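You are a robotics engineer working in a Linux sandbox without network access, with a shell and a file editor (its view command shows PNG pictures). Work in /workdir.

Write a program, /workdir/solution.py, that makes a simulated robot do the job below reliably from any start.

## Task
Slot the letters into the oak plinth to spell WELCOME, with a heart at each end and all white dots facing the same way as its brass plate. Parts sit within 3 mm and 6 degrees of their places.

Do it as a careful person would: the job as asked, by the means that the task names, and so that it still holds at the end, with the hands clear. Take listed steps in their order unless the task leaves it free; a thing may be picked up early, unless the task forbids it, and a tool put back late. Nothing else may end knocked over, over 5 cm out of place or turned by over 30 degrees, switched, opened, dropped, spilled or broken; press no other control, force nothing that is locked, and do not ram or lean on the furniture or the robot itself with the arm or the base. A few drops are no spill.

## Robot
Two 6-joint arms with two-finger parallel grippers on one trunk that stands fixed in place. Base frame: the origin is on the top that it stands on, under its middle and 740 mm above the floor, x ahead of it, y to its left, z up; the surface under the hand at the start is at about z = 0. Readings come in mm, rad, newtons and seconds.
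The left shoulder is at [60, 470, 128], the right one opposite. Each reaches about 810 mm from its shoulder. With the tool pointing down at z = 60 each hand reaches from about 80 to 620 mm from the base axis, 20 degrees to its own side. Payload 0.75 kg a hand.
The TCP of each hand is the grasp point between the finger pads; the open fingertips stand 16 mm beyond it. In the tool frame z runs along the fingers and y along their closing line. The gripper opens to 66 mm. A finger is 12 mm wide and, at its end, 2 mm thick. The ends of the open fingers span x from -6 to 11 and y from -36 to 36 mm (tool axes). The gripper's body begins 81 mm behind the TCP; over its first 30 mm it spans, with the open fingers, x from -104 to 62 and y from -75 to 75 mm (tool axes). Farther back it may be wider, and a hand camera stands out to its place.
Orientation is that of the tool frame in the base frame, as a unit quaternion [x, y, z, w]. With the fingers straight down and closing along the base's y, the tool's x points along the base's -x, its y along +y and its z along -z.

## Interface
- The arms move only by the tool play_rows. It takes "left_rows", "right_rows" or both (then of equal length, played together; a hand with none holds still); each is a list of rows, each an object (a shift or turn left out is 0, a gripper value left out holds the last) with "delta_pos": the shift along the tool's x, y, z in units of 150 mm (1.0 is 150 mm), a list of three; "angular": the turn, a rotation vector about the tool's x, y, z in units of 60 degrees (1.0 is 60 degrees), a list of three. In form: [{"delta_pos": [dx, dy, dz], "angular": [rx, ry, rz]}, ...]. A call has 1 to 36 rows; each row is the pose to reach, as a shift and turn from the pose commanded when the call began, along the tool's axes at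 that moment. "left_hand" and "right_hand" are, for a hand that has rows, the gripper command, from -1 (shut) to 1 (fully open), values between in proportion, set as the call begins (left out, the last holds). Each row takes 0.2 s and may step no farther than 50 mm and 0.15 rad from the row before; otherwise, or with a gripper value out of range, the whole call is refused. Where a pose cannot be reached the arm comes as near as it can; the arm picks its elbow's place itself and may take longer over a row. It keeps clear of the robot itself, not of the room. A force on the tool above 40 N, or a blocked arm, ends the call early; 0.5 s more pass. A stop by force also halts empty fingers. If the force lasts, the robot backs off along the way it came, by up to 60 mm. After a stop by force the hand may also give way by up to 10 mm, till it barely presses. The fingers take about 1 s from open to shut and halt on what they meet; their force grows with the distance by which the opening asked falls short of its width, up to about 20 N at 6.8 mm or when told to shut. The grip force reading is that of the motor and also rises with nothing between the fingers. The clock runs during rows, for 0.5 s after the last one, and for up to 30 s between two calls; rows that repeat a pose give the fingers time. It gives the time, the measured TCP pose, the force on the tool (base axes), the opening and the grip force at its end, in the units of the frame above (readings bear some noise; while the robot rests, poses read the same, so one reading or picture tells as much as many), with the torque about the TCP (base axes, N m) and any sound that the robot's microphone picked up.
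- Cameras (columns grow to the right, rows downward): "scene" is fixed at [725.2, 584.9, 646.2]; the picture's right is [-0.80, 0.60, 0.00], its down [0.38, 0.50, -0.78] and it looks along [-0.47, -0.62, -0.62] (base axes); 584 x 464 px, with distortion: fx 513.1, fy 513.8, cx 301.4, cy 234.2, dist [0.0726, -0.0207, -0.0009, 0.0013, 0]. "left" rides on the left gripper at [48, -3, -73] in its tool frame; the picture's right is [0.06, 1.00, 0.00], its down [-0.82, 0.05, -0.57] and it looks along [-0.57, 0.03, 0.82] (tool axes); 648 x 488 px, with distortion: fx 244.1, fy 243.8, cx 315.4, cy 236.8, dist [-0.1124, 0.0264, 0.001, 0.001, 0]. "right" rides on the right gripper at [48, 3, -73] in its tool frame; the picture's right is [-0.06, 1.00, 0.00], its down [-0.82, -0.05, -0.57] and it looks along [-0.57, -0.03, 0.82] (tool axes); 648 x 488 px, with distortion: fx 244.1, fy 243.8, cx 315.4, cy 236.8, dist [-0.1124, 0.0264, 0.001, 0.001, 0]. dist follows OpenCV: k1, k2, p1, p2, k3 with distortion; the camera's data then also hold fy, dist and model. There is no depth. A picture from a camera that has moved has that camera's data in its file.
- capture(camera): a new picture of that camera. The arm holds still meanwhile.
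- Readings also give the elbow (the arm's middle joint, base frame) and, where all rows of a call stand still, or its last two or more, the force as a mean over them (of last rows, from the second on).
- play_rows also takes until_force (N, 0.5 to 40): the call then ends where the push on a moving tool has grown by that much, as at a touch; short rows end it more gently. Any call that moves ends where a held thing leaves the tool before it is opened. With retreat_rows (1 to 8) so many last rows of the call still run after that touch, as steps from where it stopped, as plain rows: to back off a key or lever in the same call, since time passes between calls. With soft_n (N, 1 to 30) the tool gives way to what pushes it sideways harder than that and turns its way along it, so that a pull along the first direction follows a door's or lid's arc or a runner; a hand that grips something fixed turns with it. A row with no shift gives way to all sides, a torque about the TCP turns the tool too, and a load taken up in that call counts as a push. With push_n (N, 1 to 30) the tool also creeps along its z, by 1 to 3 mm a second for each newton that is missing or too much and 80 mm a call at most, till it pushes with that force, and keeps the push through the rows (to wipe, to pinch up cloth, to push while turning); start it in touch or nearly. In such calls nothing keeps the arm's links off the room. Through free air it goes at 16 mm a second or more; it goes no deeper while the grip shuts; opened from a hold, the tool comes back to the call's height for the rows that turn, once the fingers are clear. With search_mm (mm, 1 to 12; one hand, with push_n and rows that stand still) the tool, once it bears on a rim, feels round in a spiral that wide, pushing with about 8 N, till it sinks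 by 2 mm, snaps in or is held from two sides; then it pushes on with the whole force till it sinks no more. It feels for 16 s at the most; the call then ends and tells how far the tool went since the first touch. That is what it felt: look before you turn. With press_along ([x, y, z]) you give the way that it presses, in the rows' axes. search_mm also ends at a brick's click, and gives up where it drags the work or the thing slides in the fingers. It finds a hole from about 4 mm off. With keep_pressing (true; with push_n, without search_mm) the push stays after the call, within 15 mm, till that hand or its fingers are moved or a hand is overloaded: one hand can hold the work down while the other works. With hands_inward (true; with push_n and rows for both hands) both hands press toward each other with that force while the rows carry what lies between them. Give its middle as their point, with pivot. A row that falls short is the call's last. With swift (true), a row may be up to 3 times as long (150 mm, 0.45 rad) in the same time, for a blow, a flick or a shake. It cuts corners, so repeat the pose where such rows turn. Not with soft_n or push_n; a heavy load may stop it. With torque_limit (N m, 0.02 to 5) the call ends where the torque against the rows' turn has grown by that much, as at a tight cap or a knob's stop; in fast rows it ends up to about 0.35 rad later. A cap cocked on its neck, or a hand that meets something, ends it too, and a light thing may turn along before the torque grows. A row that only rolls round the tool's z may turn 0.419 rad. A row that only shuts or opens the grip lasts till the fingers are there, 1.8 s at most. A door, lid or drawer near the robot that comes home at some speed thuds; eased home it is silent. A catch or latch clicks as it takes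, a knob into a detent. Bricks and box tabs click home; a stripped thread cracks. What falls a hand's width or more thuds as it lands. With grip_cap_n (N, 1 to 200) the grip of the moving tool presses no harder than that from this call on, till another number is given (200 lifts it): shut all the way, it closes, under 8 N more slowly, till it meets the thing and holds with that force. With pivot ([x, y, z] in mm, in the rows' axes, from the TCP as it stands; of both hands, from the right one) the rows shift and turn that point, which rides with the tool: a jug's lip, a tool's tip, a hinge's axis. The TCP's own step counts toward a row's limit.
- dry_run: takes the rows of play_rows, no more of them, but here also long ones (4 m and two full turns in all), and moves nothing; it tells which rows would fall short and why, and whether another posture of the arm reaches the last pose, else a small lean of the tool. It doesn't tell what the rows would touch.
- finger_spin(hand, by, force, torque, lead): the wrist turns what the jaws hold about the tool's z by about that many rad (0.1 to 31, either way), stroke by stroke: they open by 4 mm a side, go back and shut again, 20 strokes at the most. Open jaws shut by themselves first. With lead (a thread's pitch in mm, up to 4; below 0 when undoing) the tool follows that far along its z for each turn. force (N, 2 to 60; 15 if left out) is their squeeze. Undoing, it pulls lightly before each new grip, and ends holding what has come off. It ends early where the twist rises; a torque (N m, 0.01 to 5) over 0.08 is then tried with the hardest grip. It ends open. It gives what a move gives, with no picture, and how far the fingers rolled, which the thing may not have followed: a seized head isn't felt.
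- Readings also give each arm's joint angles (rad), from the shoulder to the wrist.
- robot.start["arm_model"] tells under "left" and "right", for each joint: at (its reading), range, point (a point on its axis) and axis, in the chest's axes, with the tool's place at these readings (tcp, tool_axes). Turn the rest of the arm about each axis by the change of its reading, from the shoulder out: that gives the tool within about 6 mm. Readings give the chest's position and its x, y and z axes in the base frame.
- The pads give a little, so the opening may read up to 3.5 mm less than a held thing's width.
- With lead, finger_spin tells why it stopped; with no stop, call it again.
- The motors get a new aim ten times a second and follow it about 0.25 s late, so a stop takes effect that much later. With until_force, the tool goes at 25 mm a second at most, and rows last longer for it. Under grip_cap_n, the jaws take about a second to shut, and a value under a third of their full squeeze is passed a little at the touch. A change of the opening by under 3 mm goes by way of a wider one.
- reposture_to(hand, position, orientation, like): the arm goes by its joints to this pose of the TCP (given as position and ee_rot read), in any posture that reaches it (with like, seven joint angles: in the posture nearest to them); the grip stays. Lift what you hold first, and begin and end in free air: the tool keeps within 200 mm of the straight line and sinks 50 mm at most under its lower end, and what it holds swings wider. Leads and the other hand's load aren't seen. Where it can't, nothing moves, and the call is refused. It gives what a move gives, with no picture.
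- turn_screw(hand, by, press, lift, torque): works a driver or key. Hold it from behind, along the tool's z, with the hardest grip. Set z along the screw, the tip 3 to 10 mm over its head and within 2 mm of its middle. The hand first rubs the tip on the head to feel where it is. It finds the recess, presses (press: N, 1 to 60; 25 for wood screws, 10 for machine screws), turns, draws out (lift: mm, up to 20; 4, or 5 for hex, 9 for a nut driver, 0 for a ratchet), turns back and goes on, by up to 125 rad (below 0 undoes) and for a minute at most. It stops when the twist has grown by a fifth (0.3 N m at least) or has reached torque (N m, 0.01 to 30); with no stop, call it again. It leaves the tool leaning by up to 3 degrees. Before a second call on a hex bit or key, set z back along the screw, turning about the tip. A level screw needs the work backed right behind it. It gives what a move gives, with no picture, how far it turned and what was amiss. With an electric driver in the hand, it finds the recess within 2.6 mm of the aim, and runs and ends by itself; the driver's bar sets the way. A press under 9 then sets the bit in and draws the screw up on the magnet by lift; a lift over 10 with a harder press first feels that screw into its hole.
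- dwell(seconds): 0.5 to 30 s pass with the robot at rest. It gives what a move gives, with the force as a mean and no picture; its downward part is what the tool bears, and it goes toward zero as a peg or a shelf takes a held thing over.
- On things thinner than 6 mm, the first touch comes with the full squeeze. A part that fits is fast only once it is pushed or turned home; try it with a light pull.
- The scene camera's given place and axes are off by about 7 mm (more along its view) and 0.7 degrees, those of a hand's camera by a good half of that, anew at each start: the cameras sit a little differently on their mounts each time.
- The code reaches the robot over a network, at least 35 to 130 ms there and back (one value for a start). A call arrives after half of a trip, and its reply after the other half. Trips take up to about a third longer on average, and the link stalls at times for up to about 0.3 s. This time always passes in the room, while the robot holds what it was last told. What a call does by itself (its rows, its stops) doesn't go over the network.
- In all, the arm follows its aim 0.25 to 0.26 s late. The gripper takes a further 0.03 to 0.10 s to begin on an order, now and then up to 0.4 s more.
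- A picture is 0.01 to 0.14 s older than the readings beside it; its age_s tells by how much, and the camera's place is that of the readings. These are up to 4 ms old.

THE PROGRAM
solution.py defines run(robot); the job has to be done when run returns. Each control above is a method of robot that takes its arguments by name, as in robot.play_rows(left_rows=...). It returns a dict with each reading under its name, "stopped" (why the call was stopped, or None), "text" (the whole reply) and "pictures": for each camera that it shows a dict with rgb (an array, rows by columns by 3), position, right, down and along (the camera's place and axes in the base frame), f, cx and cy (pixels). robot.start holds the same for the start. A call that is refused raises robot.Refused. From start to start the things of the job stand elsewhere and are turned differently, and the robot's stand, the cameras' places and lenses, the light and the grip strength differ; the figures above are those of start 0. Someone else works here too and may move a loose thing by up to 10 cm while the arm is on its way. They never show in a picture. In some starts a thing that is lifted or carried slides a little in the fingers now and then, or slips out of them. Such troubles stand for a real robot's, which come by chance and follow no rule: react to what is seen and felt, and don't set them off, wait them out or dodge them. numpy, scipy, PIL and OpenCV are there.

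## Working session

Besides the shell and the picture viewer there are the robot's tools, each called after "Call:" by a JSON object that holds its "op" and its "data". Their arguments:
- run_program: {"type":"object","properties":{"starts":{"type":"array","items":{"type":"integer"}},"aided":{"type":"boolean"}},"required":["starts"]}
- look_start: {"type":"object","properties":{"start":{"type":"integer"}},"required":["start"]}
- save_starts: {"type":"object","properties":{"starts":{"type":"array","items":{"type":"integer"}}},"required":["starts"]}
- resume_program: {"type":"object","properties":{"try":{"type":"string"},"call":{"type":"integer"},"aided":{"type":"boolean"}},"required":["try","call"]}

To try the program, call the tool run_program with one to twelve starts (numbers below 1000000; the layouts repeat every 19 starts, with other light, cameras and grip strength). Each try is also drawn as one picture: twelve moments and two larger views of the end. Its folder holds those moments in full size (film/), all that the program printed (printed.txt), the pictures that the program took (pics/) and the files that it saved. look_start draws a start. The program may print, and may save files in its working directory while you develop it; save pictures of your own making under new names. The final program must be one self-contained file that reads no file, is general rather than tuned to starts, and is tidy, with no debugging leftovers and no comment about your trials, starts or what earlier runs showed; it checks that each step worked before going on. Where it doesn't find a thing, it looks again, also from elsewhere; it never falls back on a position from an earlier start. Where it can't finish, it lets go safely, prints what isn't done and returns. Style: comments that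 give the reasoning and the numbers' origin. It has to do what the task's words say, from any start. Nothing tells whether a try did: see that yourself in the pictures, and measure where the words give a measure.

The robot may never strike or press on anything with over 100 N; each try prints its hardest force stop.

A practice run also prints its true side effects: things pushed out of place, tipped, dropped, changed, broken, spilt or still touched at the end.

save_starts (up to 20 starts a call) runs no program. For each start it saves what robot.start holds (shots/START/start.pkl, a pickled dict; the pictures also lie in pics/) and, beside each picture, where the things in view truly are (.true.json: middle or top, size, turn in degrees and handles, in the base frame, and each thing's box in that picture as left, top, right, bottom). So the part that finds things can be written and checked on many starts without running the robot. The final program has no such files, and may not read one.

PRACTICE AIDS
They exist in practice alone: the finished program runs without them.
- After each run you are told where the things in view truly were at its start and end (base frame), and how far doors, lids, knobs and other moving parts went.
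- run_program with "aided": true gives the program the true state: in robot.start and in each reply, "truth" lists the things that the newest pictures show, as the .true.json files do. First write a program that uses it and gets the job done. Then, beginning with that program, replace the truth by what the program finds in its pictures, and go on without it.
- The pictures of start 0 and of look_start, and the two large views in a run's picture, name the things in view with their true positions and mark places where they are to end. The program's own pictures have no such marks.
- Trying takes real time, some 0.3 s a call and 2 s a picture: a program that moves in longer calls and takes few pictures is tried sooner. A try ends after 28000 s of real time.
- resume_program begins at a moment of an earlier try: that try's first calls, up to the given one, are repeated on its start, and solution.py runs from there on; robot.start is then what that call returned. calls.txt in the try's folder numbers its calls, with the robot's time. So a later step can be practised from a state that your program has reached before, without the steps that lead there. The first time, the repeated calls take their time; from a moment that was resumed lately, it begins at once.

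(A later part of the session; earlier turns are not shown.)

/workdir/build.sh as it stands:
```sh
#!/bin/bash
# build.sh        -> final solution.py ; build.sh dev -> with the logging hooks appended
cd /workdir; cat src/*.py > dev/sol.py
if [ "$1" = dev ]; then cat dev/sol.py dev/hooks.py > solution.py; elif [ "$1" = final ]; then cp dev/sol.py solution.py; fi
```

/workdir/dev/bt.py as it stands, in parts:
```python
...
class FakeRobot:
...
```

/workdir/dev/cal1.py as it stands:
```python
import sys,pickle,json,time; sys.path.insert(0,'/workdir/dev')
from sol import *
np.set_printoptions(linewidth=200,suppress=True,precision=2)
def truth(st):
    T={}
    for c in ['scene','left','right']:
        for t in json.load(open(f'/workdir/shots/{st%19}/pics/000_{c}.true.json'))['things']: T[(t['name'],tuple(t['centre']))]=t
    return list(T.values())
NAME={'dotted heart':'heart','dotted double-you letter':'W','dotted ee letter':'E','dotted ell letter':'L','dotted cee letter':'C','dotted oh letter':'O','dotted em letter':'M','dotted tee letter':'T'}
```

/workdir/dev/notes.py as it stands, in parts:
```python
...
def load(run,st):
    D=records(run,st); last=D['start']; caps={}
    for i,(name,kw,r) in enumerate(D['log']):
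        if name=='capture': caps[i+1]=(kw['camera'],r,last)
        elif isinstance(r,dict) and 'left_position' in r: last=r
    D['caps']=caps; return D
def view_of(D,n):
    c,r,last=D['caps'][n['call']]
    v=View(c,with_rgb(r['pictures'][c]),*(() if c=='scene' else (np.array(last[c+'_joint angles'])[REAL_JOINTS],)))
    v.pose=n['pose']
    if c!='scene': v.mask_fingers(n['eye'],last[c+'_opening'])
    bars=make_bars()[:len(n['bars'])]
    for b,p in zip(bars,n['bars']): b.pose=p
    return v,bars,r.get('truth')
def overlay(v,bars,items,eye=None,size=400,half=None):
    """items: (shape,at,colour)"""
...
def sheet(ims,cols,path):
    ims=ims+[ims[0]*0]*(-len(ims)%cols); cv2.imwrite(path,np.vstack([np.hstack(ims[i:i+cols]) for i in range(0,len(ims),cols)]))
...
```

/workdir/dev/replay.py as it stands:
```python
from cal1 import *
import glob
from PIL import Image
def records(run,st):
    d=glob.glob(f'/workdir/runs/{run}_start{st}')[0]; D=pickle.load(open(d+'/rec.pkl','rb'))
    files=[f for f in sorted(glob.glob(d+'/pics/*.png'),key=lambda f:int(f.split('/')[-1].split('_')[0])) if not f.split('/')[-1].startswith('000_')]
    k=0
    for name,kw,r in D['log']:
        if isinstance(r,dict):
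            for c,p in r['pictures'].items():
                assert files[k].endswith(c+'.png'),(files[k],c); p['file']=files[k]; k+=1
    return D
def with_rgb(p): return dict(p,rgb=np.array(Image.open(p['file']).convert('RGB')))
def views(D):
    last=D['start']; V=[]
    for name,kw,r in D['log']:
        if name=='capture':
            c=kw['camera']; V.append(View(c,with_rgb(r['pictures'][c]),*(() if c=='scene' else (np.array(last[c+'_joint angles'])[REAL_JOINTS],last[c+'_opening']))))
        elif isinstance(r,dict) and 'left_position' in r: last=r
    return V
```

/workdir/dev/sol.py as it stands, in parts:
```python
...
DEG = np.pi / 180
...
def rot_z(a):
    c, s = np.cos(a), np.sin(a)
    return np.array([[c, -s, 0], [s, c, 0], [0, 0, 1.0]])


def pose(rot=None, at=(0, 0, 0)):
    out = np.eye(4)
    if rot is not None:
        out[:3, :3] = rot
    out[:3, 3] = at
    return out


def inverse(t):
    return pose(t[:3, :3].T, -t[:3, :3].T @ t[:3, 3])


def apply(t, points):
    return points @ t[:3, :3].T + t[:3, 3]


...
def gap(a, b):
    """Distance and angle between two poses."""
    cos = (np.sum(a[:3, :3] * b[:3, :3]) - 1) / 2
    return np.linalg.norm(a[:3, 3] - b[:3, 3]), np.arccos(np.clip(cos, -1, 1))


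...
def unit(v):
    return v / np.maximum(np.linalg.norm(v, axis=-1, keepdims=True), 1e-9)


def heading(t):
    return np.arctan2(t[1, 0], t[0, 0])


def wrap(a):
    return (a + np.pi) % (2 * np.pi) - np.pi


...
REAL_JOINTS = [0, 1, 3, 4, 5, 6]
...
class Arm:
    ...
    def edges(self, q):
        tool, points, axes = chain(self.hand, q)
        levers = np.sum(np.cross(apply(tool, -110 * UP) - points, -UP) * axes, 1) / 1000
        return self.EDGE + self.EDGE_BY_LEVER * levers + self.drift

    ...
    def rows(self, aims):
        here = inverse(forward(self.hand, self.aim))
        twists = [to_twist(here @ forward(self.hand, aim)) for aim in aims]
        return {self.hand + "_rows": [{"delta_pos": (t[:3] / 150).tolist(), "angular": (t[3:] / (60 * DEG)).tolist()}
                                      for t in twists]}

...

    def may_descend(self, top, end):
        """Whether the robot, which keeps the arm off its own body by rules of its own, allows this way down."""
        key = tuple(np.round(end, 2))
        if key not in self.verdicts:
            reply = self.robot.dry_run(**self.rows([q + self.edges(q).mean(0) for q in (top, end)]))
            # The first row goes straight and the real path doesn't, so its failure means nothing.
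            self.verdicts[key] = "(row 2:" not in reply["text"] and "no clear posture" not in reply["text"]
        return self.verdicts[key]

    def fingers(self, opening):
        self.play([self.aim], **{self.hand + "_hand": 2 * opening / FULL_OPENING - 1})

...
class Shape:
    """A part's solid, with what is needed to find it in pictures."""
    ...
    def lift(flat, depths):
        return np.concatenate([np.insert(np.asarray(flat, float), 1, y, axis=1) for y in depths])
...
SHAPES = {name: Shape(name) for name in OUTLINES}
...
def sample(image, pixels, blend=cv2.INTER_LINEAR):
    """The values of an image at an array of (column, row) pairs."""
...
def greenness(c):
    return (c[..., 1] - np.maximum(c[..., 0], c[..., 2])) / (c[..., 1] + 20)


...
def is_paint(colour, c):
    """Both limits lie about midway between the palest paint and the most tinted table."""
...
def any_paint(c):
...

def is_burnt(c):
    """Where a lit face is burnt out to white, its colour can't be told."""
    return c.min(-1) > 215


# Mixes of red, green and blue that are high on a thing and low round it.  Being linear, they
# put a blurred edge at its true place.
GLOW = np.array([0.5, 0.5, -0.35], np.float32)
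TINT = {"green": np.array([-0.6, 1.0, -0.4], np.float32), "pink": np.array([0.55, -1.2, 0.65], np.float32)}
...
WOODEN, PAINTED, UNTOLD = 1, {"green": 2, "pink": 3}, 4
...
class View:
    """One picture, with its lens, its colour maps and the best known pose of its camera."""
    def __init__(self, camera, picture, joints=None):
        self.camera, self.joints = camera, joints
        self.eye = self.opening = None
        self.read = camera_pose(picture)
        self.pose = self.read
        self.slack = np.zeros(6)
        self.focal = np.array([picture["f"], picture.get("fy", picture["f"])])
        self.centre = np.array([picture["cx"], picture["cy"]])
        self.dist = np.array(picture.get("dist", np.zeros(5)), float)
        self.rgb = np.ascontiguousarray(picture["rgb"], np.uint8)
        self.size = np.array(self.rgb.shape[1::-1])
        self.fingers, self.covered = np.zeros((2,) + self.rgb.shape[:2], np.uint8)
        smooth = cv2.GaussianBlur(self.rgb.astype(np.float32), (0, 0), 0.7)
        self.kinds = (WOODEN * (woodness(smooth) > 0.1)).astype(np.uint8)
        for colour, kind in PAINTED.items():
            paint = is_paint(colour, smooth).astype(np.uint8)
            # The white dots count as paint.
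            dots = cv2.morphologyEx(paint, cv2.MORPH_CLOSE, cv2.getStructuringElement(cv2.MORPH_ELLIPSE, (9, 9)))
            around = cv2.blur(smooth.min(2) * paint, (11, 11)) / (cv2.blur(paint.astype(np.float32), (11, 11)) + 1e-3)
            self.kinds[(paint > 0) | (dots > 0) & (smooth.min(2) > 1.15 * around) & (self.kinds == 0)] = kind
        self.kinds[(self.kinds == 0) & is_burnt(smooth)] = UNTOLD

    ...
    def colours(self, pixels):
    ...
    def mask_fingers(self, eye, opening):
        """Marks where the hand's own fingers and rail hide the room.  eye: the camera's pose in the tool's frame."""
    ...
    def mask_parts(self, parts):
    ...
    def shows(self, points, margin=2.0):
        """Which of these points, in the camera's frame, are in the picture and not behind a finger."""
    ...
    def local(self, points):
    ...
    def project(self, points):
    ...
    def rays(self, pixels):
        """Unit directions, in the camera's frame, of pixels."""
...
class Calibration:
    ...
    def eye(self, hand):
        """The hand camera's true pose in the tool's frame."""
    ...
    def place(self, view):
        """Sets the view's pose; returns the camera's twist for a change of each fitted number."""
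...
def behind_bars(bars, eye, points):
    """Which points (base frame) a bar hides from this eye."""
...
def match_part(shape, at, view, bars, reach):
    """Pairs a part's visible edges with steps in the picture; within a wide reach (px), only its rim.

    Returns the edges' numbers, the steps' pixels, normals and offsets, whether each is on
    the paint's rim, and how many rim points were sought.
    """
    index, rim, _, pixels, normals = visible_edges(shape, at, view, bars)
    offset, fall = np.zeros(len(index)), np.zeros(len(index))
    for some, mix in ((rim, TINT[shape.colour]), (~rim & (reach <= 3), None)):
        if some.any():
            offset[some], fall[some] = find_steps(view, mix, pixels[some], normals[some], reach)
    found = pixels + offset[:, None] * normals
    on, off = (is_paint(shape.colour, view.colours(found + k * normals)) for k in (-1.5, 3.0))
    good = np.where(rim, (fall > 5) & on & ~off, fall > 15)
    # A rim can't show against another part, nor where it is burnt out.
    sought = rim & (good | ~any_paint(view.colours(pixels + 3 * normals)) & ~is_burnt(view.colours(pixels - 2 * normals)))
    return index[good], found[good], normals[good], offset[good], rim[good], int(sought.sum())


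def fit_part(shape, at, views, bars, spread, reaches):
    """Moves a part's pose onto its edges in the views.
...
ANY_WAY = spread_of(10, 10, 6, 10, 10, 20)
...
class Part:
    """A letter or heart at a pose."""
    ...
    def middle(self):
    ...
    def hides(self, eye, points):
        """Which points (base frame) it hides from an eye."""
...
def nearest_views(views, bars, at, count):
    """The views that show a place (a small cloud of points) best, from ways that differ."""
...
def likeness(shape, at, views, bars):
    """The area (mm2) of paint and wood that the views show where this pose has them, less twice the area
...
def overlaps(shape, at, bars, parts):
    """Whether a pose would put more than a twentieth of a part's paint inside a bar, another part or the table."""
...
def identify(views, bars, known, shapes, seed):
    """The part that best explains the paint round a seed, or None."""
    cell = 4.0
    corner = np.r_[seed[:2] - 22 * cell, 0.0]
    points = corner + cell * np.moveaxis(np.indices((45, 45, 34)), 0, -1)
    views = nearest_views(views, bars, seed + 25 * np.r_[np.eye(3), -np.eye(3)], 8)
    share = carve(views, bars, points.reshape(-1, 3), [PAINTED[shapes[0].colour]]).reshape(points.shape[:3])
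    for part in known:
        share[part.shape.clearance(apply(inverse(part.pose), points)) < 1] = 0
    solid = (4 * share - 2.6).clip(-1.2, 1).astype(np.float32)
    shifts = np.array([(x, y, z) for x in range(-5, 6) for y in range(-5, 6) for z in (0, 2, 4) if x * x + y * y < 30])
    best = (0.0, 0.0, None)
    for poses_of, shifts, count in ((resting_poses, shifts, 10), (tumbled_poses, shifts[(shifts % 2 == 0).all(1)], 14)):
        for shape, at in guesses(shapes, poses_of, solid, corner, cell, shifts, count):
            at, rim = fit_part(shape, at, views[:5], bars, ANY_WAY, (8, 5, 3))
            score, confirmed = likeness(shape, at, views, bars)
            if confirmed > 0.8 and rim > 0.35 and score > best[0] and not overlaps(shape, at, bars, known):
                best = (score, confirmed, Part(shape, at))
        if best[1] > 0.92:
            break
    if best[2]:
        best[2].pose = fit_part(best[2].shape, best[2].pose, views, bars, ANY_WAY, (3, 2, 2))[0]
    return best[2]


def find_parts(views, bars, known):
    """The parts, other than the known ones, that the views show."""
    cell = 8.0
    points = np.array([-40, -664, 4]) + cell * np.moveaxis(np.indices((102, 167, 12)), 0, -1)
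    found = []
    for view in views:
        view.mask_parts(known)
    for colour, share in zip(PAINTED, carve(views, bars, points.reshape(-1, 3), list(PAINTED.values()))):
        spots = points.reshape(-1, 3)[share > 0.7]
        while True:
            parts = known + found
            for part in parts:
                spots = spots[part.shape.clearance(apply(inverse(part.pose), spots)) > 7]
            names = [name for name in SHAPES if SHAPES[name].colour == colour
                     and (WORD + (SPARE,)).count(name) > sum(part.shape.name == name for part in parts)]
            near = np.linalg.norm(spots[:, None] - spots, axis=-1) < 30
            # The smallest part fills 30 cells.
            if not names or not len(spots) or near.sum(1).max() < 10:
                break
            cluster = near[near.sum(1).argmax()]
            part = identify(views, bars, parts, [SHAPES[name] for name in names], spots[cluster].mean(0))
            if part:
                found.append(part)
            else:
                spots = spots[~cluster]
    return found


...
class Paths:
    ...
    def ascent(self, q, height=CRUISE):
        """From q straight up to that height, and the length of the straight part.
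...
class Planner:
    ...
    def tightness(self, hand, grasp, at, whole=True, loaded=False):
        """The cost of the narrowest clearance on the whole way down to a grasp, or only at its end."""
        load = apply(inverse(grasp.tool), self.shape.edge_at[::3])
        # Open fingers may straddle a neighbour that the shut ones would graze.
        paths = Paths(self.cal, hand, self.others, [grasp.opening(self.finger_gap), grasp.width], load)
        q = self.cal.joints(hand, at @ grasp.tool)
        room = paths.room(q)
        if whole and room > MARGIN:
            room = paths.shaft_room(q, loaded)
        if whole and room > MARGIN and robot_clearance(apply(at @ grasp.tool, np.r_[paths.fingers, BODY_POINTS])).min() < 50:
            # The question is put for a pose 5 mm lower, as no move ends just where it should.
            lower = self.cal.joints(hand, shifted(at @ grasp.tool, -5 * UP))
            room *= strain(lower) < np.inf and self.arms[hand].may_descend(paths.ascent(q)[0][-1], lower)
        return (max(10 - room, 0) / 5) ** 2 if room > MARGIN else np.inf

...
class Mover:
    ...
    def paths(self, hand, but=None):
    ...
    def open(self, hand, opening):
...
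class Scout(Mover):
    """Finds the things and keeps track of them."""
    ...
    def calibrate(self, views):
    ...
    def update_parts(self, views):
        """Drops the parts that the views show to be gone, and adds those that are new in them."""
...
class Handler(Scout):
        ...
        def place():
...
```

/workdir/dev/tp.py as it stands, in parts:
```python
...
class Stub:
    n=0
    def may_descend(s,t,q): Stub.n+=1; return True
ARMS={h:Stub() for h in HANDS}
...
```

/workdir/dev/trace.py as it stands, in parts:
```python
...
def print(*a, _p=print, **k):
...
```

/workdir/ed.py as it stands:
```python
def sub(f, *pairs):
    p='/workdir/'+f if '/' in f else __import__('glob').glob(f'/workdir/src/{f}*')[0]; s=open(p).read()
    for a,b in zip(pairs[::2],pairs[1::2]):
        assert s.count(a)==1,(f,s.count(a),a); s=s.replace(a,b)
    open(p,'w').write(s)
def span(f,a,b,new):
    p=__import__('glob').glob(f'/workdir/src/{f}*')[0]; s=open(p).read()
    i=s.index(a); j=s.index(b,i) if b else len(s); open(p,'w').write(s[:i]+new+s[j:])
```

View /workdir/v/hold.png

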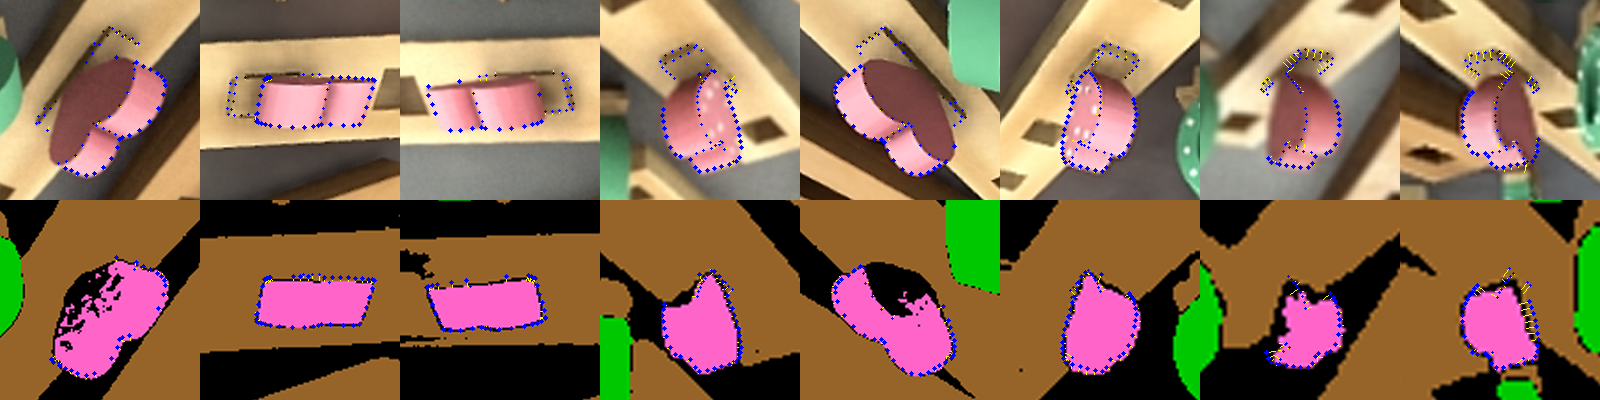

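```bash
cd /workdir/dev; cat > col.py <<'EOF'
from notes import *
import glob
out={}
for run in ('016','018','020'):
  for d in sorted(glob.glob(f'/workdir/runs/{run}_start*')):
    st=int(d.split('start')[1])
    try: D=load(run,st)
    except Exception as e: print(run,st,'skip'); continue
    H=[];W=[];T=[]
    for n in [n for n in D['notes'] if n['kind']=='look' and n['call'] in D['caps'] and not n['hold']][:40]:
        v,bars,_=view_of(D,n); parts=[Part(SHAPES[a],b) for a,b in n['parts']]; eye=v.pose[:3,3]
        sm=cv2.GaussianBlur(v.rgb.astype(np.float32),(0,0),.7)
        for p in parts:
            if p.shape.name!='heart' or np.linalg.norm(p.middle()-eye)>330: continue
            side=np.sign(apply(inverse(p.pose),eye)[1]); pts=apply(p.pose,Shape.lift(p.shape.face_points[::3],[side*9.1]))
            if abs(unit(eye-p.middle())@p.pose[:3,1])<.3: continue
            ok=v.shows(v.local(pts))&~behind_bars(bars,eye,pts)
            for o in parts:
                if o is not p: ok&=~o.hides(eye,pts)
            if side>0: H.append(sample(sm,v.project(pts[ok])))
        v.mask_parts(parts)
        px=np.stack(np.meshgrid(np.arange(4,644,5),np.arange(4,484,5)),-1).reshape(-1,2).astype(float)
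        ok=(sample(v.covered,px)==0)&(sample(v.fingers,px)==0); px=px[ok]; ray=v.rays(px)@v.pose[:3,:3].T; dn=ray[:,2]<-.3; px,ray=px[dn],ray[dn]
        pts=eye+ray*((.5-eye[2])/ray[:,2:]); on=(np.abs(pts[:,1])<600)&(pts[:,0]>30)&(pts[:,0]<560); px,pts=px[on],pts[on]
        b=behind_bars(bars,eye,pts); W.append(sample(sm,px[b])); T.append(sample(sm,px[~b]))
    out[run,st]=[np.concatenate(x) if x else np.zeros((0,3)) for x in (H,W,T)]
pickle.dump(out,open('/tmp/col.pkl','wb'))
EOF
python col.py; cat > col2.py <<'EOF'
from cal1 import *
out=pickle.load(open('/tmp/col.pkl','rb'))
def new(c,k,m):
    r,g,b=c.T; clipped=(r>238)*np.minimum(r-g-4,4*(b-g)+8)/100
    return np.maximum(np.minimum(.5*(r-g),2*(b-g)+m*r+k*(r-g))/(r+20),clipped)>.085
for key,(H,W,T) in out.items():
    hue=lambda c:((c[:,1]-c[:,2])/(c[:,0]-c[:,2]+1e-3))[(c[:,0]-c[:,1])>.17*(c[:,0]+20)]
    print(key,len(H),'hueH',np.percentile(hue(H),[50,90,99]) if len(H) else '','hueW',np.percentile(hue(W),[.1,1,10]) if len(hue(W)) else '',' | '.join('%.2f %.4f %.4f'%tuple(new(x,*km).mean() if len(x) else 0 for x in (H,W,T)) for km in ((0,.15),(.7,.08),(1,.05))))
EOF
python col2.py
```

```text
('016', 10) 1481 hueH [-0.29  0.04  0.24] hueW [0.33 0.38 0.42] 0.95 0.0000 0.0023 | 0.99 0.0000 0.0284 | 0.99 0.0001 0.0379
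('016', 11) 1090 hueH [-0.2  -0.16 -0.14] hueW [0.43 0.46 0.5 ] 1.00 0.0000 0.0000 | 1.00 0.0000 0.0000 | 1.00 0.0000 0.0000
('016', 14) 2208 hueH [-0.14 -0.03  0.05] hueW [0.23 0.39 0.47] 0.99 0.0000 0.0000 | 1.00 0.0007 0.0000 | 1.00 0.0016 0.0007
('016', 2) 333 hueH [-0.26 -0.21 -0.08] hueW [0.38 0.42 0.46] 1.00 0.0000 0.0000 | 1.00 0.0000 0.0068 | 1.00 0.0000 0.0087
('016', 5) 1558 hueH [-0.13 -0.09 -0.04] hueW [0.38 0.43 0.48] 1.00 0.0000 0.0000 | 1.00 0.0000 0.0000 | 1.00 0.0000 0.0000
('016', 6) 688 hueH [-0.1  -0.05  0.01] hueW [0.35 0.41 0.45] 1.00 0.0000 0.0001 | 1.00 0.0000 0.0159 | 1.00 0.0000 0.0166
('018', 11) 731 hueH [-0.15 -0.08 -0.03] hueW [0.35 0.4  0.45] 1.00 0.0000 0.0001 | 1.00 0.0000 0.0172 | 1.00 0.0001 0.0208
('018', 46) 842 hueH [-0.14 -0.08  0.04] hueW [0.38 0.42 0.46] 1.00 0.0000 0.0000 | 1.00 0.0000 0.0017 | 1.00 0.0000 0.0060
('018', 53) 870 hueH [-0.13 -0.04  0.11] hueW [0.39 0.43 0.46] 0.98 0.0000 0.0000 | 1.00 0.0000 0.0005 | 1.00 0.0000 0.0006
('018', 54) 781 hueH [-0.61 -0.16 -0.11] hueW [0.36 0.4  0.44] 1.00 0.0000 0.0001 | 1.00 0.0000 0.0030 | 1.00 0.0000 0.0034
('018', 55) 28 hueH [-0.03 -0.02 -0.01] hueW [0.35 0.39 0.44] 1.00 0.0000 0.0000 | 1.00 0.0000 0.0000 | 1.00 0.0000 0.0000
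('018', 56) 174 hueH [-0.1  -0.04 -0.02] hueW [0.37 0.41 0.45] 1.00 0.0000 0.0003 | 1.00 0.0000 0.0087 | 1.00 0.0001 0.0092
('020', 20) 1044 hueH [-0.13 -0.    0.06] hueW [0.29 0.36 0.42] 0.99 0.0000 0.0001 | 1.00 0.0000 0.0091 | 1.00 0.0002 0.0102
('020', 28) 1031 hueH [-0.01  0.08  0.32] hueW [0.42 0.46 0.5 ] 0.81 0.0000 0.0000 | 0.95 0.0000 0.0000 | 0.95 0.0000 0.0001
('020', 31) 174 hueH [-0.06 -0.03 -0.02] hueW [0.4  0.44 0.47] 1.00 0.0000 0.0000 | 1.00 0.0000 0.0001 | 1.00 0.0000 0.0001
('020', 32) 351 hueH [-0.08 -0.07 -0.03] hueW [0.39 0.42 0.47] 1.00 0.0000 0.0000 | 1.00 0.0000 0.0002 | 1.00 0.0000 0.0017
('020', 49) 1611 hueH [-0.36 -0.2  -0.07] hueW [0.44 0.47 0.49] 1.00 0.0000 0.0000 | 1.00 0.0000 0.0000 | 1.00 0.0000 0.0000
('020', 65) 315 hueH [-0.11 -0.03  0.03] hueW [0.41 0.45 0.49] 1.00 0.0000 0.0000 | 1.00 0.0000 0.0002 | 1.00 0.0000 0.0025
```

```bash
cd /workdir; python - <<'EOF'
from ed import *
span('40','def is_burnt(c):','\n\n# Mixes of red','''def is_untold(c):
    """A lit face may be burnt out to white, and a heart's shaded one takes on a brown from the wood."""
    r, g, b = c[..., 0], c[..., 1], c[..., 2]
    # Wood has its green over a third of the way from its blue to its red.
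    brown = (r - g > 0.17 * (r + 20)) & (g - b < 0.3 * (r - b))
    return ((c.min(-1) > 215) | brown) & ~any_paint(c)
''')
sub('40','(self.kinds == 0) & is_burnt(smooth)] = UNTOLD','(self.kinds == 0) & is_untold(smooth)] = UNTOLD')
sub('60','''    # A rim can't show against another part, nor where it is burnt out.
    sought = rim & (good | ~any_paint(view.colours(pixels + 3 * normals)) & ~is_burnt(view.colours(pixels - 2 * normals)))
''','''    # A rim can't show against another part, nor where its own colour is lost.
    masked = any_paint(view.colours(pixels + 3 * normals)) | is_untold(view.colours(pixels - 2 * normals))
    sought = rim & (good | ~masked)
''')
span('25','    def may_descend(self','    def fingers(self','''    def may_follow(self, path):
        """Whether the robot, which keeps the arm off its own body by rules of its own, allows a path."""
        key = tuple(np.round(path[-1], 2))
        if key not in self.verdicts:
            text = self.robot.dry_run(**self.rows([q + self.edges(q).mean(0) for q in path]))["text"]
            # The first row leads straight to the path, as the real move won't, so its failure means little.
            self.verdicts[key] = "fall short" not in text or "(row 1:" in text and "no clear posture" not in text
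        return self.verdicts[key]

''')
sub('80','''self.arms[hand].may_descend(paths.ascent(q)[0][-1], lower)''','''self.arms[hand].may_follow(paths.ascent(lower)[0][::-1])''')
sub('dev/tp.py','def may_descend(s,t,q)','def may_follow(s,q)')
EOF
./build.sh; cat > dev/sv.py <<'EOF'
# sv.py RUN:START... : the first survey, replayed; errors against the truth
from bt import *
for a in sys.argv[1:]:
    run,st=a.split(':'); st=int(st); D=load(run,st); calls=sorted(D['caps']); t0=time.time()
    w=Scout(FakeRobot(D['start'])); cal=w.cal
    def view(c):
        cam,r,last=D['caps'][c]
        v=View(cam,with_rgb(r['pictures'][cam]),*(() if cam=='scene' else (np.array(last[cam+'_joint angles'])[REAL_JOINTS],)))
        if cam!='scene': v.mask_fingers(cal.eye(cam),last[cam+'_opening'])
        cal.place(v); return v
    V=[view(c) for c in calls[:21]]; w.calibrate(V); w.update_parts(V[1:])
    T={(t['name'],tuple(np.round(np.array(t['centre'])/20))):t for c in calls[:21] for t in D['caps'][c][1]['truth'] if 'dotted' in t['name']}.values()
    E=[]
    for p in w.parts:
        t=min(T,key=lambda t:np.linalg.norm(p.middle()-t['centre'])); E.append((p,t,p.middle()-t['centre']))
    m=np.median([e[2] for e in E],0); out=[]
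    for p,t,e in E:
        dy=wrap(heading(p.pose)-t['yaw']*DEG)/DEG if t['tilt']<10 else 0; dt=np.arccos(min(1,p.pose[2,2]))/DEG-t['tilt']
        if NAME[t['name']]!=p.shape.name or np.linalg.norm(e-m)>3 or abs(dy)>3 and (p.sure>.6 or abs(dy)<177) or abs(dt)>3: out.append(f'{p.shape.name} {(e-m).round(1)} dyaw {dy:.0f} dtilt {dt:.0f} sure {p.sure:.1f}')
    print(a,len(w.parts),'parts',round(time.time()-t0),'s',out,flush=True)
EOF
cd dev; export OMP_NUM_THREADS=1; (python sv.py 020:28 020:20 020:31 020:32 020:49 020:65 016:10 016:2 016:5 > /tmp/a.txt & python sv.py 018:11 018:46 018:53 018:54 018:55 018:56 016:6 016:14 > /tmp/b.txt; wait); cat /tmp/a.txt /tmp/b.txt
```

```text
020:28 10 parts 17 s []
020:20 10 parts 16 s ['T [ -5.2 -15.1   6.6] dyaw 136 dtilt 101 sure 0.2']
020:31 10 parts 19 s []
020:32 10 parts 19 s []
020:49 10 parts 19 s ['E [-3.  -2.3  0.2] dyaw -1 dtilt 0 sure inf']
020:65 10 parts 19 s ['M [-3.6 -0.  -0. ] dyaw -1 dtilt 0 sure 0.2', 'E [ 3.9 -3.2  0.8] dyaw -0 dtilt 0 sure inf', 'E [-3.9  0.2 -0. ] dyaw -1 dtilt 0 sure inf', 'W [ 3.2 -0.4  0. ] dyaw -0 dtilt 0 sure 0.8']
016:10 10 parts 19 s []
016:2 10 parts 20 s ['M [3.  1.7 0.4] dyaw 0 dtilt 0 sure 1.2', 'E [-3.5  0.   0.1] dyaw 1 dtilt 0 sure inf']
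016:5 10 parts 19 s []
018:11 10 parts 17 s []
018:46 10 parts 16 s ['E [ 2.4 -2.3  0.8] dyaw -0 dtilt 0 sure inf']
018:53 10 parts 19 s []
018:54 10 parts 19 s []
018:55 9 parts 25 s []
018:56 10 parts 19 s ['M [-3.8 -1.5  0.1] dyaw -1 dtilt 0 sure 1.5', 'W [ 3.7 -0.   0.1] dyaw -0 dtilt 0 sure 2.3', 'E [ 4.3  1.5 -0. ] dyaw -1 dtilt 0 sure inf']
016:6 10 parts 20 s []
016:14 10 parts 20 s []
```

```bash
cd /workdir/dev; cat > sv2.py <<'EOF'
from bt import *
import sol
ims=[]
for a in sys.argv[1:]:
    run,st=a.split(':'); st=int(st); D=load(run,st); calls=sorted(D['caps']); t0=time.time()
    w=Scout(FakeRobot(D['start'])); cal=w.cal
    def view(c):
        cam,r,last=D['caps'][c]
        v=View(cam,with_rgb(r['pictures'][cam]),*(() if cam=='scene' else (np.array(last[cam+'_joint angles'])[REAL_JOINTS],)))
        if cam!='scene': v.mask_fingers(cal.eye(cam),last[cam+'_opening'])
        cal.place(v); return v
    V=[view(c) for c in calls[:21]]; w.calibrate(V); w.update_parts(V[1:])
    T={(t['name'],tuple(np.round(np.array(t['centre'])/20))):t for c in calls[:21] for t in D['caps'][c][1]['truth'] if 'dotted' in t['name']}.values()
    m=np.median([p.middle()-min(T,key=lambda t:np.linalg.norm(p.middle()-t['centre']))['centre'] for p in w.parts],0)
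    for t in T:
        if min(np.linalg.norm(p.middle()-m-t['centre']) for p in w.parts)>8:
            S=SHAPES[NAME[t['name']]]; at=pose(rot_z(t['yaw']*DEG),t['centre']+m-S.middle)
            vs=nearest_views(V[1:],cal.bars,apply(at,S.middle)+25*np.r_[np.eye(3),-np.eye(3)],8)
            at,rim=fit_part(S,at,vs[:5],cal.bars,ANY_WAY,(8,5,3))
            print(a,S.name,t['centre'],rim,likeness(S,at,vs,cal.bars),[round(float(likeness(S,at,[v],cal.bars)[1]),2) for v in vs],overlaps(S,at,cal.bars,[]))
            vs=(vs*8)[:8]
            ims+=[overlay(v,cal.bars,[(S,at,(255,0,0))],size=200) for v in vs]
            for v in vs:
                import copy; v=copy.copy(v)
                v.rgb=np.array([[0,0,0],[150,100,40],[0,200,0],[255,100,200],[255,255,255]],np.uint8)[v.kinds]; ims.append(overlay(v,cal.bars,[(S,at,(255,0,0))],size=200))
            _l=sol.likeness
            def lk(s,at_,*k):
                r=_l(s,at_,*k); print('   try',s.name,(apply(at_,s.middle)-m-t['centre']).round(0),'ang %.0f'%(gap(at,at_)[1]/DEG),np.round(r,2)); return r
            sol.likeness=lk; known=[p for p in w.parts if np.linalg.norm(p.middle()-m-t['centre'])>30]
            print(find_parts(V[1:],cal.bars,known)); sol.likeness=_l
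sheet(ims,8,'../v/hold.png')
EOF
python sv2.py 020:20 018:55 | cut -c1-200 | head -60
```

```text
020:20 T [285.0, -265.0, 46.0] 0.9438202247191011 (np.float64(1982.2619216601172), np.float64(0.9583915115332069)) [0.97, 0.95, 0.96, 0.99, 0.87, 0.97, 0.94, 0.97] False
[]
018:55 T [285.0, -215.0, 46.0] 0.8235294117647058 (np.float64(589.1030020989696), np.float64(0.7709445774453775)) [0.5, 0.96, 0.93, 0.67, 0.81, 0.81, 0.88, 0.56] False
   try T [ 0.  0. -0.] ang 0 [343.53   0.72]
   try T [ 1. -0. -2.] ang 147 [146.4    0.64]
   try T [-1. -1. -2.] ang 32 [189.92   0.66]
   try T [ 0. -1. -9.] ang 108 [-51.64   0.65]
   try T [ 0.  2. 11.] ang 175 [-823.19    0.54]
   try T [ 0.  0. 12.] ang 180 [-781.7     0.58]
   try T [ 1.  0. 12.] ang 179 [-837.04    0.56]
   try T [-3. 34. -3.] ang 89 [-29.14   0.66]
   try T [-1.  1. 11.] ang 180 [-761.61    0.55]
   try T [24. 26. -1.] ang 98 [-485.12    0.55]
   try T [ 0.  0. -0.] ang 7 [328.01   0.71]
   try T [ 0.  0. -0.] ang 0 [339.07   0.72]
   try T [-1. -1. -0.] ang 99 [-199.94    0.56]
   try T [ 1. -8. 22.] ang 144 [-704.6     0.72]
   try T [1. 0. 0.] ang 31 [116.03   0.63]
   try T [-2. -1. 19.] ang 171 [-707.1     0.62]
   try T [-0.  0. 20.] ang 179 [-684.48    0.66]
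   try T [-0. -1. -1.] ang 124 [-189.92    0.57]
   try T [ 0. -0. 20.] ang 179 [-715.43    0.65]
   try T [ 0.  0. -0.] ang 180 [348.37   0.72]
   try T [ 1. -1. -4.] ang 79 [-132.13    0.58]
   try T [-4. 35. -0.] ang 175 [-28.74   0.67]
   try T [ 3. -9. 21.] ang 142 [-656.36    0.65]
   try T [-3. 31.  8.] ang 100 [-226.72    0.62]
[]
```

View /workdir/v/hold.png

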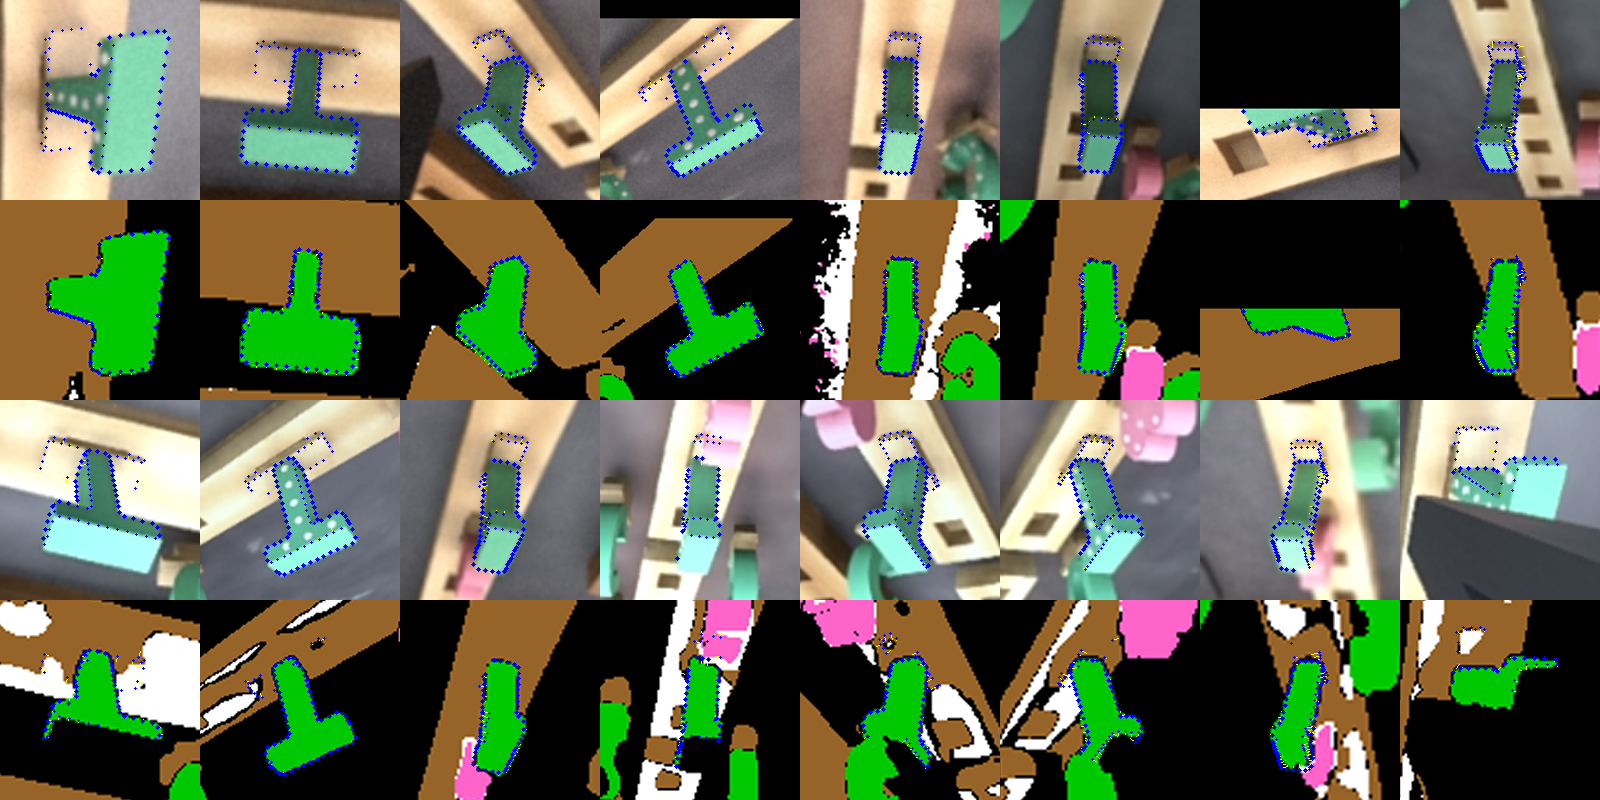

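```bash
cd /workdir; python - <<'EOF'
from ed import *
sub('40','''    return (c[..., 1] - np.maximum(c[..., 0], c[..., 2])) / (c[..., 1] + 20)
''','''    r, g, b = c[..., 0], c[..., 1], c[..., 2]
    # Where the green is clipped, lit paint turns cyan.
    return np.maximum((g - np.maximum(r, b)) / (g + 20), (g > 215) * (g - r - 35) / 200)
''')
EOF
./build.sh; cd dev; python - <<'EOF'
from bt import *
import sol
out=pickle.load(open('/tmp/col.pkl','rb'))
print([(int(is_paint('green',W).sum()),int(is_paint('green',T).sum())) for H,W,T in out.values()])
D=load('020',20); calls=sorted(D['caps']); w=Scout(FakeRobot(D['start'])); cal=w.cal
def view(c):
    cam,r,last=D['caps'][c]
    v=View(cam,with_rgb(r['pictures'][cam]),*(() if cam=='scene' else (np.array(last[cam+'_joint angles'])[REAL_JOINTS],)))
    if cam!='scene': v.mask_fingers(cal.eye(cam),last[cam+'_opening'])
    cal.place(v); return v
V=[view(c) for c in calls[:21]]; w.calibrate(V)
_i=sol.identify
def ident(views,bars,known,shapes,seed):
    p=_i(views,bars,known,shapes,seed); vs=nearest_views(views, bars, seed + 25 * np.r_[np.eye(3), -np.eye(3)], 8)
    print(seed.round(),[s.name for s in shapes],p and (p.shape.name,p.middle().round(),p.pose[2,:3].round(2),np.round(likeness(p.shape,p.pose,vs,bars),2),round(fit_part(p.shape,p.pose,vs[:5],bars,ANY_WAY,(3,))[1],2))); return p
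sol.identify=ident
w.update_parts(V[1:])
EOF
```

```text
[(0, 6), (0, 0), (0, 0), (0, 1), (0, 0), (0, 759), (68, 19), (0, 109), (5, 318), (0, 9), (530, 759), (0, 4), (376, 1311), (0, 281), (0, 1), (0, 1), (153, 651), (0, 2)]
[ 218. -111.   51.] ['W', 'E', 'L', 'C', 'O', 'M', 'T'] ('O', array([ 218., -105.,   39.]), array([ 0.  , -0.01,  1.  ]), array([1309.48,    0.99]), np.float64(0.92))
[ 218. -168.   52.] ['W', 'E', 'L', 'C', 'M', 'T'] ('C', array([ 222., -173.,   39.]), array([-0., -0.,  1.]), array([1361.34,    0.99]), np.float64(0.97))
[ 359. -522.   52.] ['W', 'E', 'L', 'M', 'T'] ('M', array([ 360., -522.,   40.]), array([-0.01, -0.  ,  1.  ]), array([1929.92,    0.99]), np.float64(0.96))
[ 380. -434.   52.] ['W', 'E', 'L', 'T'] ('E', array([ 380., -430.,   40.]), array([-0.,  0.,  1.]), array([2257.01,    0.99]), np.float64(0.94))
[198. 181.  52.] ['W', 'E', 'L', 'T'] ('E', array([196., 185.,  40.]), array([-0., -0.,  1.]), array([1629.4 ,    0.99]), np.float64(0.97))
[375. 209.  52.] ['W', 'L', 'T'] ('W', array([375., 210.,  40.]), array([ 0.  , -0.01,  1.  ]), array([1804.9 ,    0.99]), np.float64(0.99))
[214. -30.  41.] ['L', 'T'] ('L', array([215., -37.,  40.]), array([0., 0., 1.]), array([1086.54,    0.99]), np.float64(0.93))
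[ 216. -147.   47.] ['T'] ('T', array([ 212., -120.,   47.]), array([ 0.97, -0.17, -0.19]), array([63.24,  0.82]), np.float64(0.41))
[ 331. -381.   46.] ['heart'] ('heart', array([ 331., -382.,   32.]), array([-0.,  0.,  1.]), array([1447.15,    0.99]), np.float64(0.94))
[281.   1.  52.] ['heart'] ('heart', array([282.,   1.,  38.]), array([-0.,  0.,  1.]), array([1068.75,    0.96]), np.float64(0.95))
```

```bash
cd /workdir; python - <<'EOF'
from ed import *
sub('65','''            if part:
                found.append(part)
''','''            if part:
                found.append(part)
                for view in views:
                    view.mask_parts(known + found)
''','''    best = (0.0, 0.0, None)
''','''    # A true part scores 500 and more, a phantom between two others under 100.
    best = (150.0, 0.0, None)
''')
EOF
./build.sh; cd dev; python - <<'EOF'
from cal1 import *
out=pickle.load(open('/tmp/col.pkl','rb'))
old=lambda c:(c[:,1]-np.maximum(c[:,0],c[:,2]))/(c[:,1]+20)>.07
print([(int((is_paint('green',W)&~old(W)).sum()),int((is_paint('green',T)&~old(T)).sum()),len(T)//1000) for H,W,T in out.values()])
EOF
export OMP_NUM_THREADS=1; (python sv.py 020:28 020:20 020:31 020:32 020:49 020:65 016:10 016:2 016:5 > /tmp/a.txt & python sv.py 018:11 018:46 018:53 018:54 018:55 018:56 016:6 016:14 > /tmp/b.txt; wait); cat /tmp/a.txt /tmp/b.txt | cut -c1-120
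```

```text
[(0, 0, 110), (0, 0, 45), (0, 0, 119), (0, 0, 71), (0, 0, 90), (0, 0, 139), (0, 0, 127), (0, 0, 128), (0, 0, 120), (0, 0, 79), (30, 39, 112), (0, 0, 73), (0, 0, 127), (0, 0, 101), (0, 0, 95), (0, 0, 72), (0, 0, 138), (0, 0, 91)]
020:28 10 parts 16 s []
020:20 10 parts 18 s []
020:31 10 parts 17 s []
020:32 10 parts 18 s []
020:49 10 parts 17 s ['E [-3.  -2.3  0.2] dyaw -1 dtilt 0 sure inf']
020:65 10 parts 17 s ['M [-3.6 -0.  -0. ] dyaw -1 dtilt 0 sure 0.2', 'E [ 3.9 -3.2  0.8] dyaw -0 dtilt 0 sure inf', 'E [
016:10 10 parts 17 s []
016:2 10 parts 16 s ['M [3.  1.7 0.4] dyaw 0 dtilt 0 sure 1.2', 'E [-3.5  0.   0.1] dyaw 1 dtilt 0 sure inf']
016:5 10 parts 16 s []
018:11 10 parts 16 s []
018:46 10 parts 18 s ['E [ 2.4 -2.3  0.8] dyaw -0 dtilt 0 sure inf']
018:53 10 parts 17 s []
018:54 10 parts 17 s []
018:55 10 parts 17 s []
018:56 10 parts 16 s ['M [-3.8 -1.5  0.1] dyaw -1 dtilt 0 sure 1.5', 'W [ 3.7 -0.   0.1] dyaw -0 dtilt 0 sure 2.3', 'E [
016:6 10 parts 17 s []
016:14 10 parts 18 s []
```

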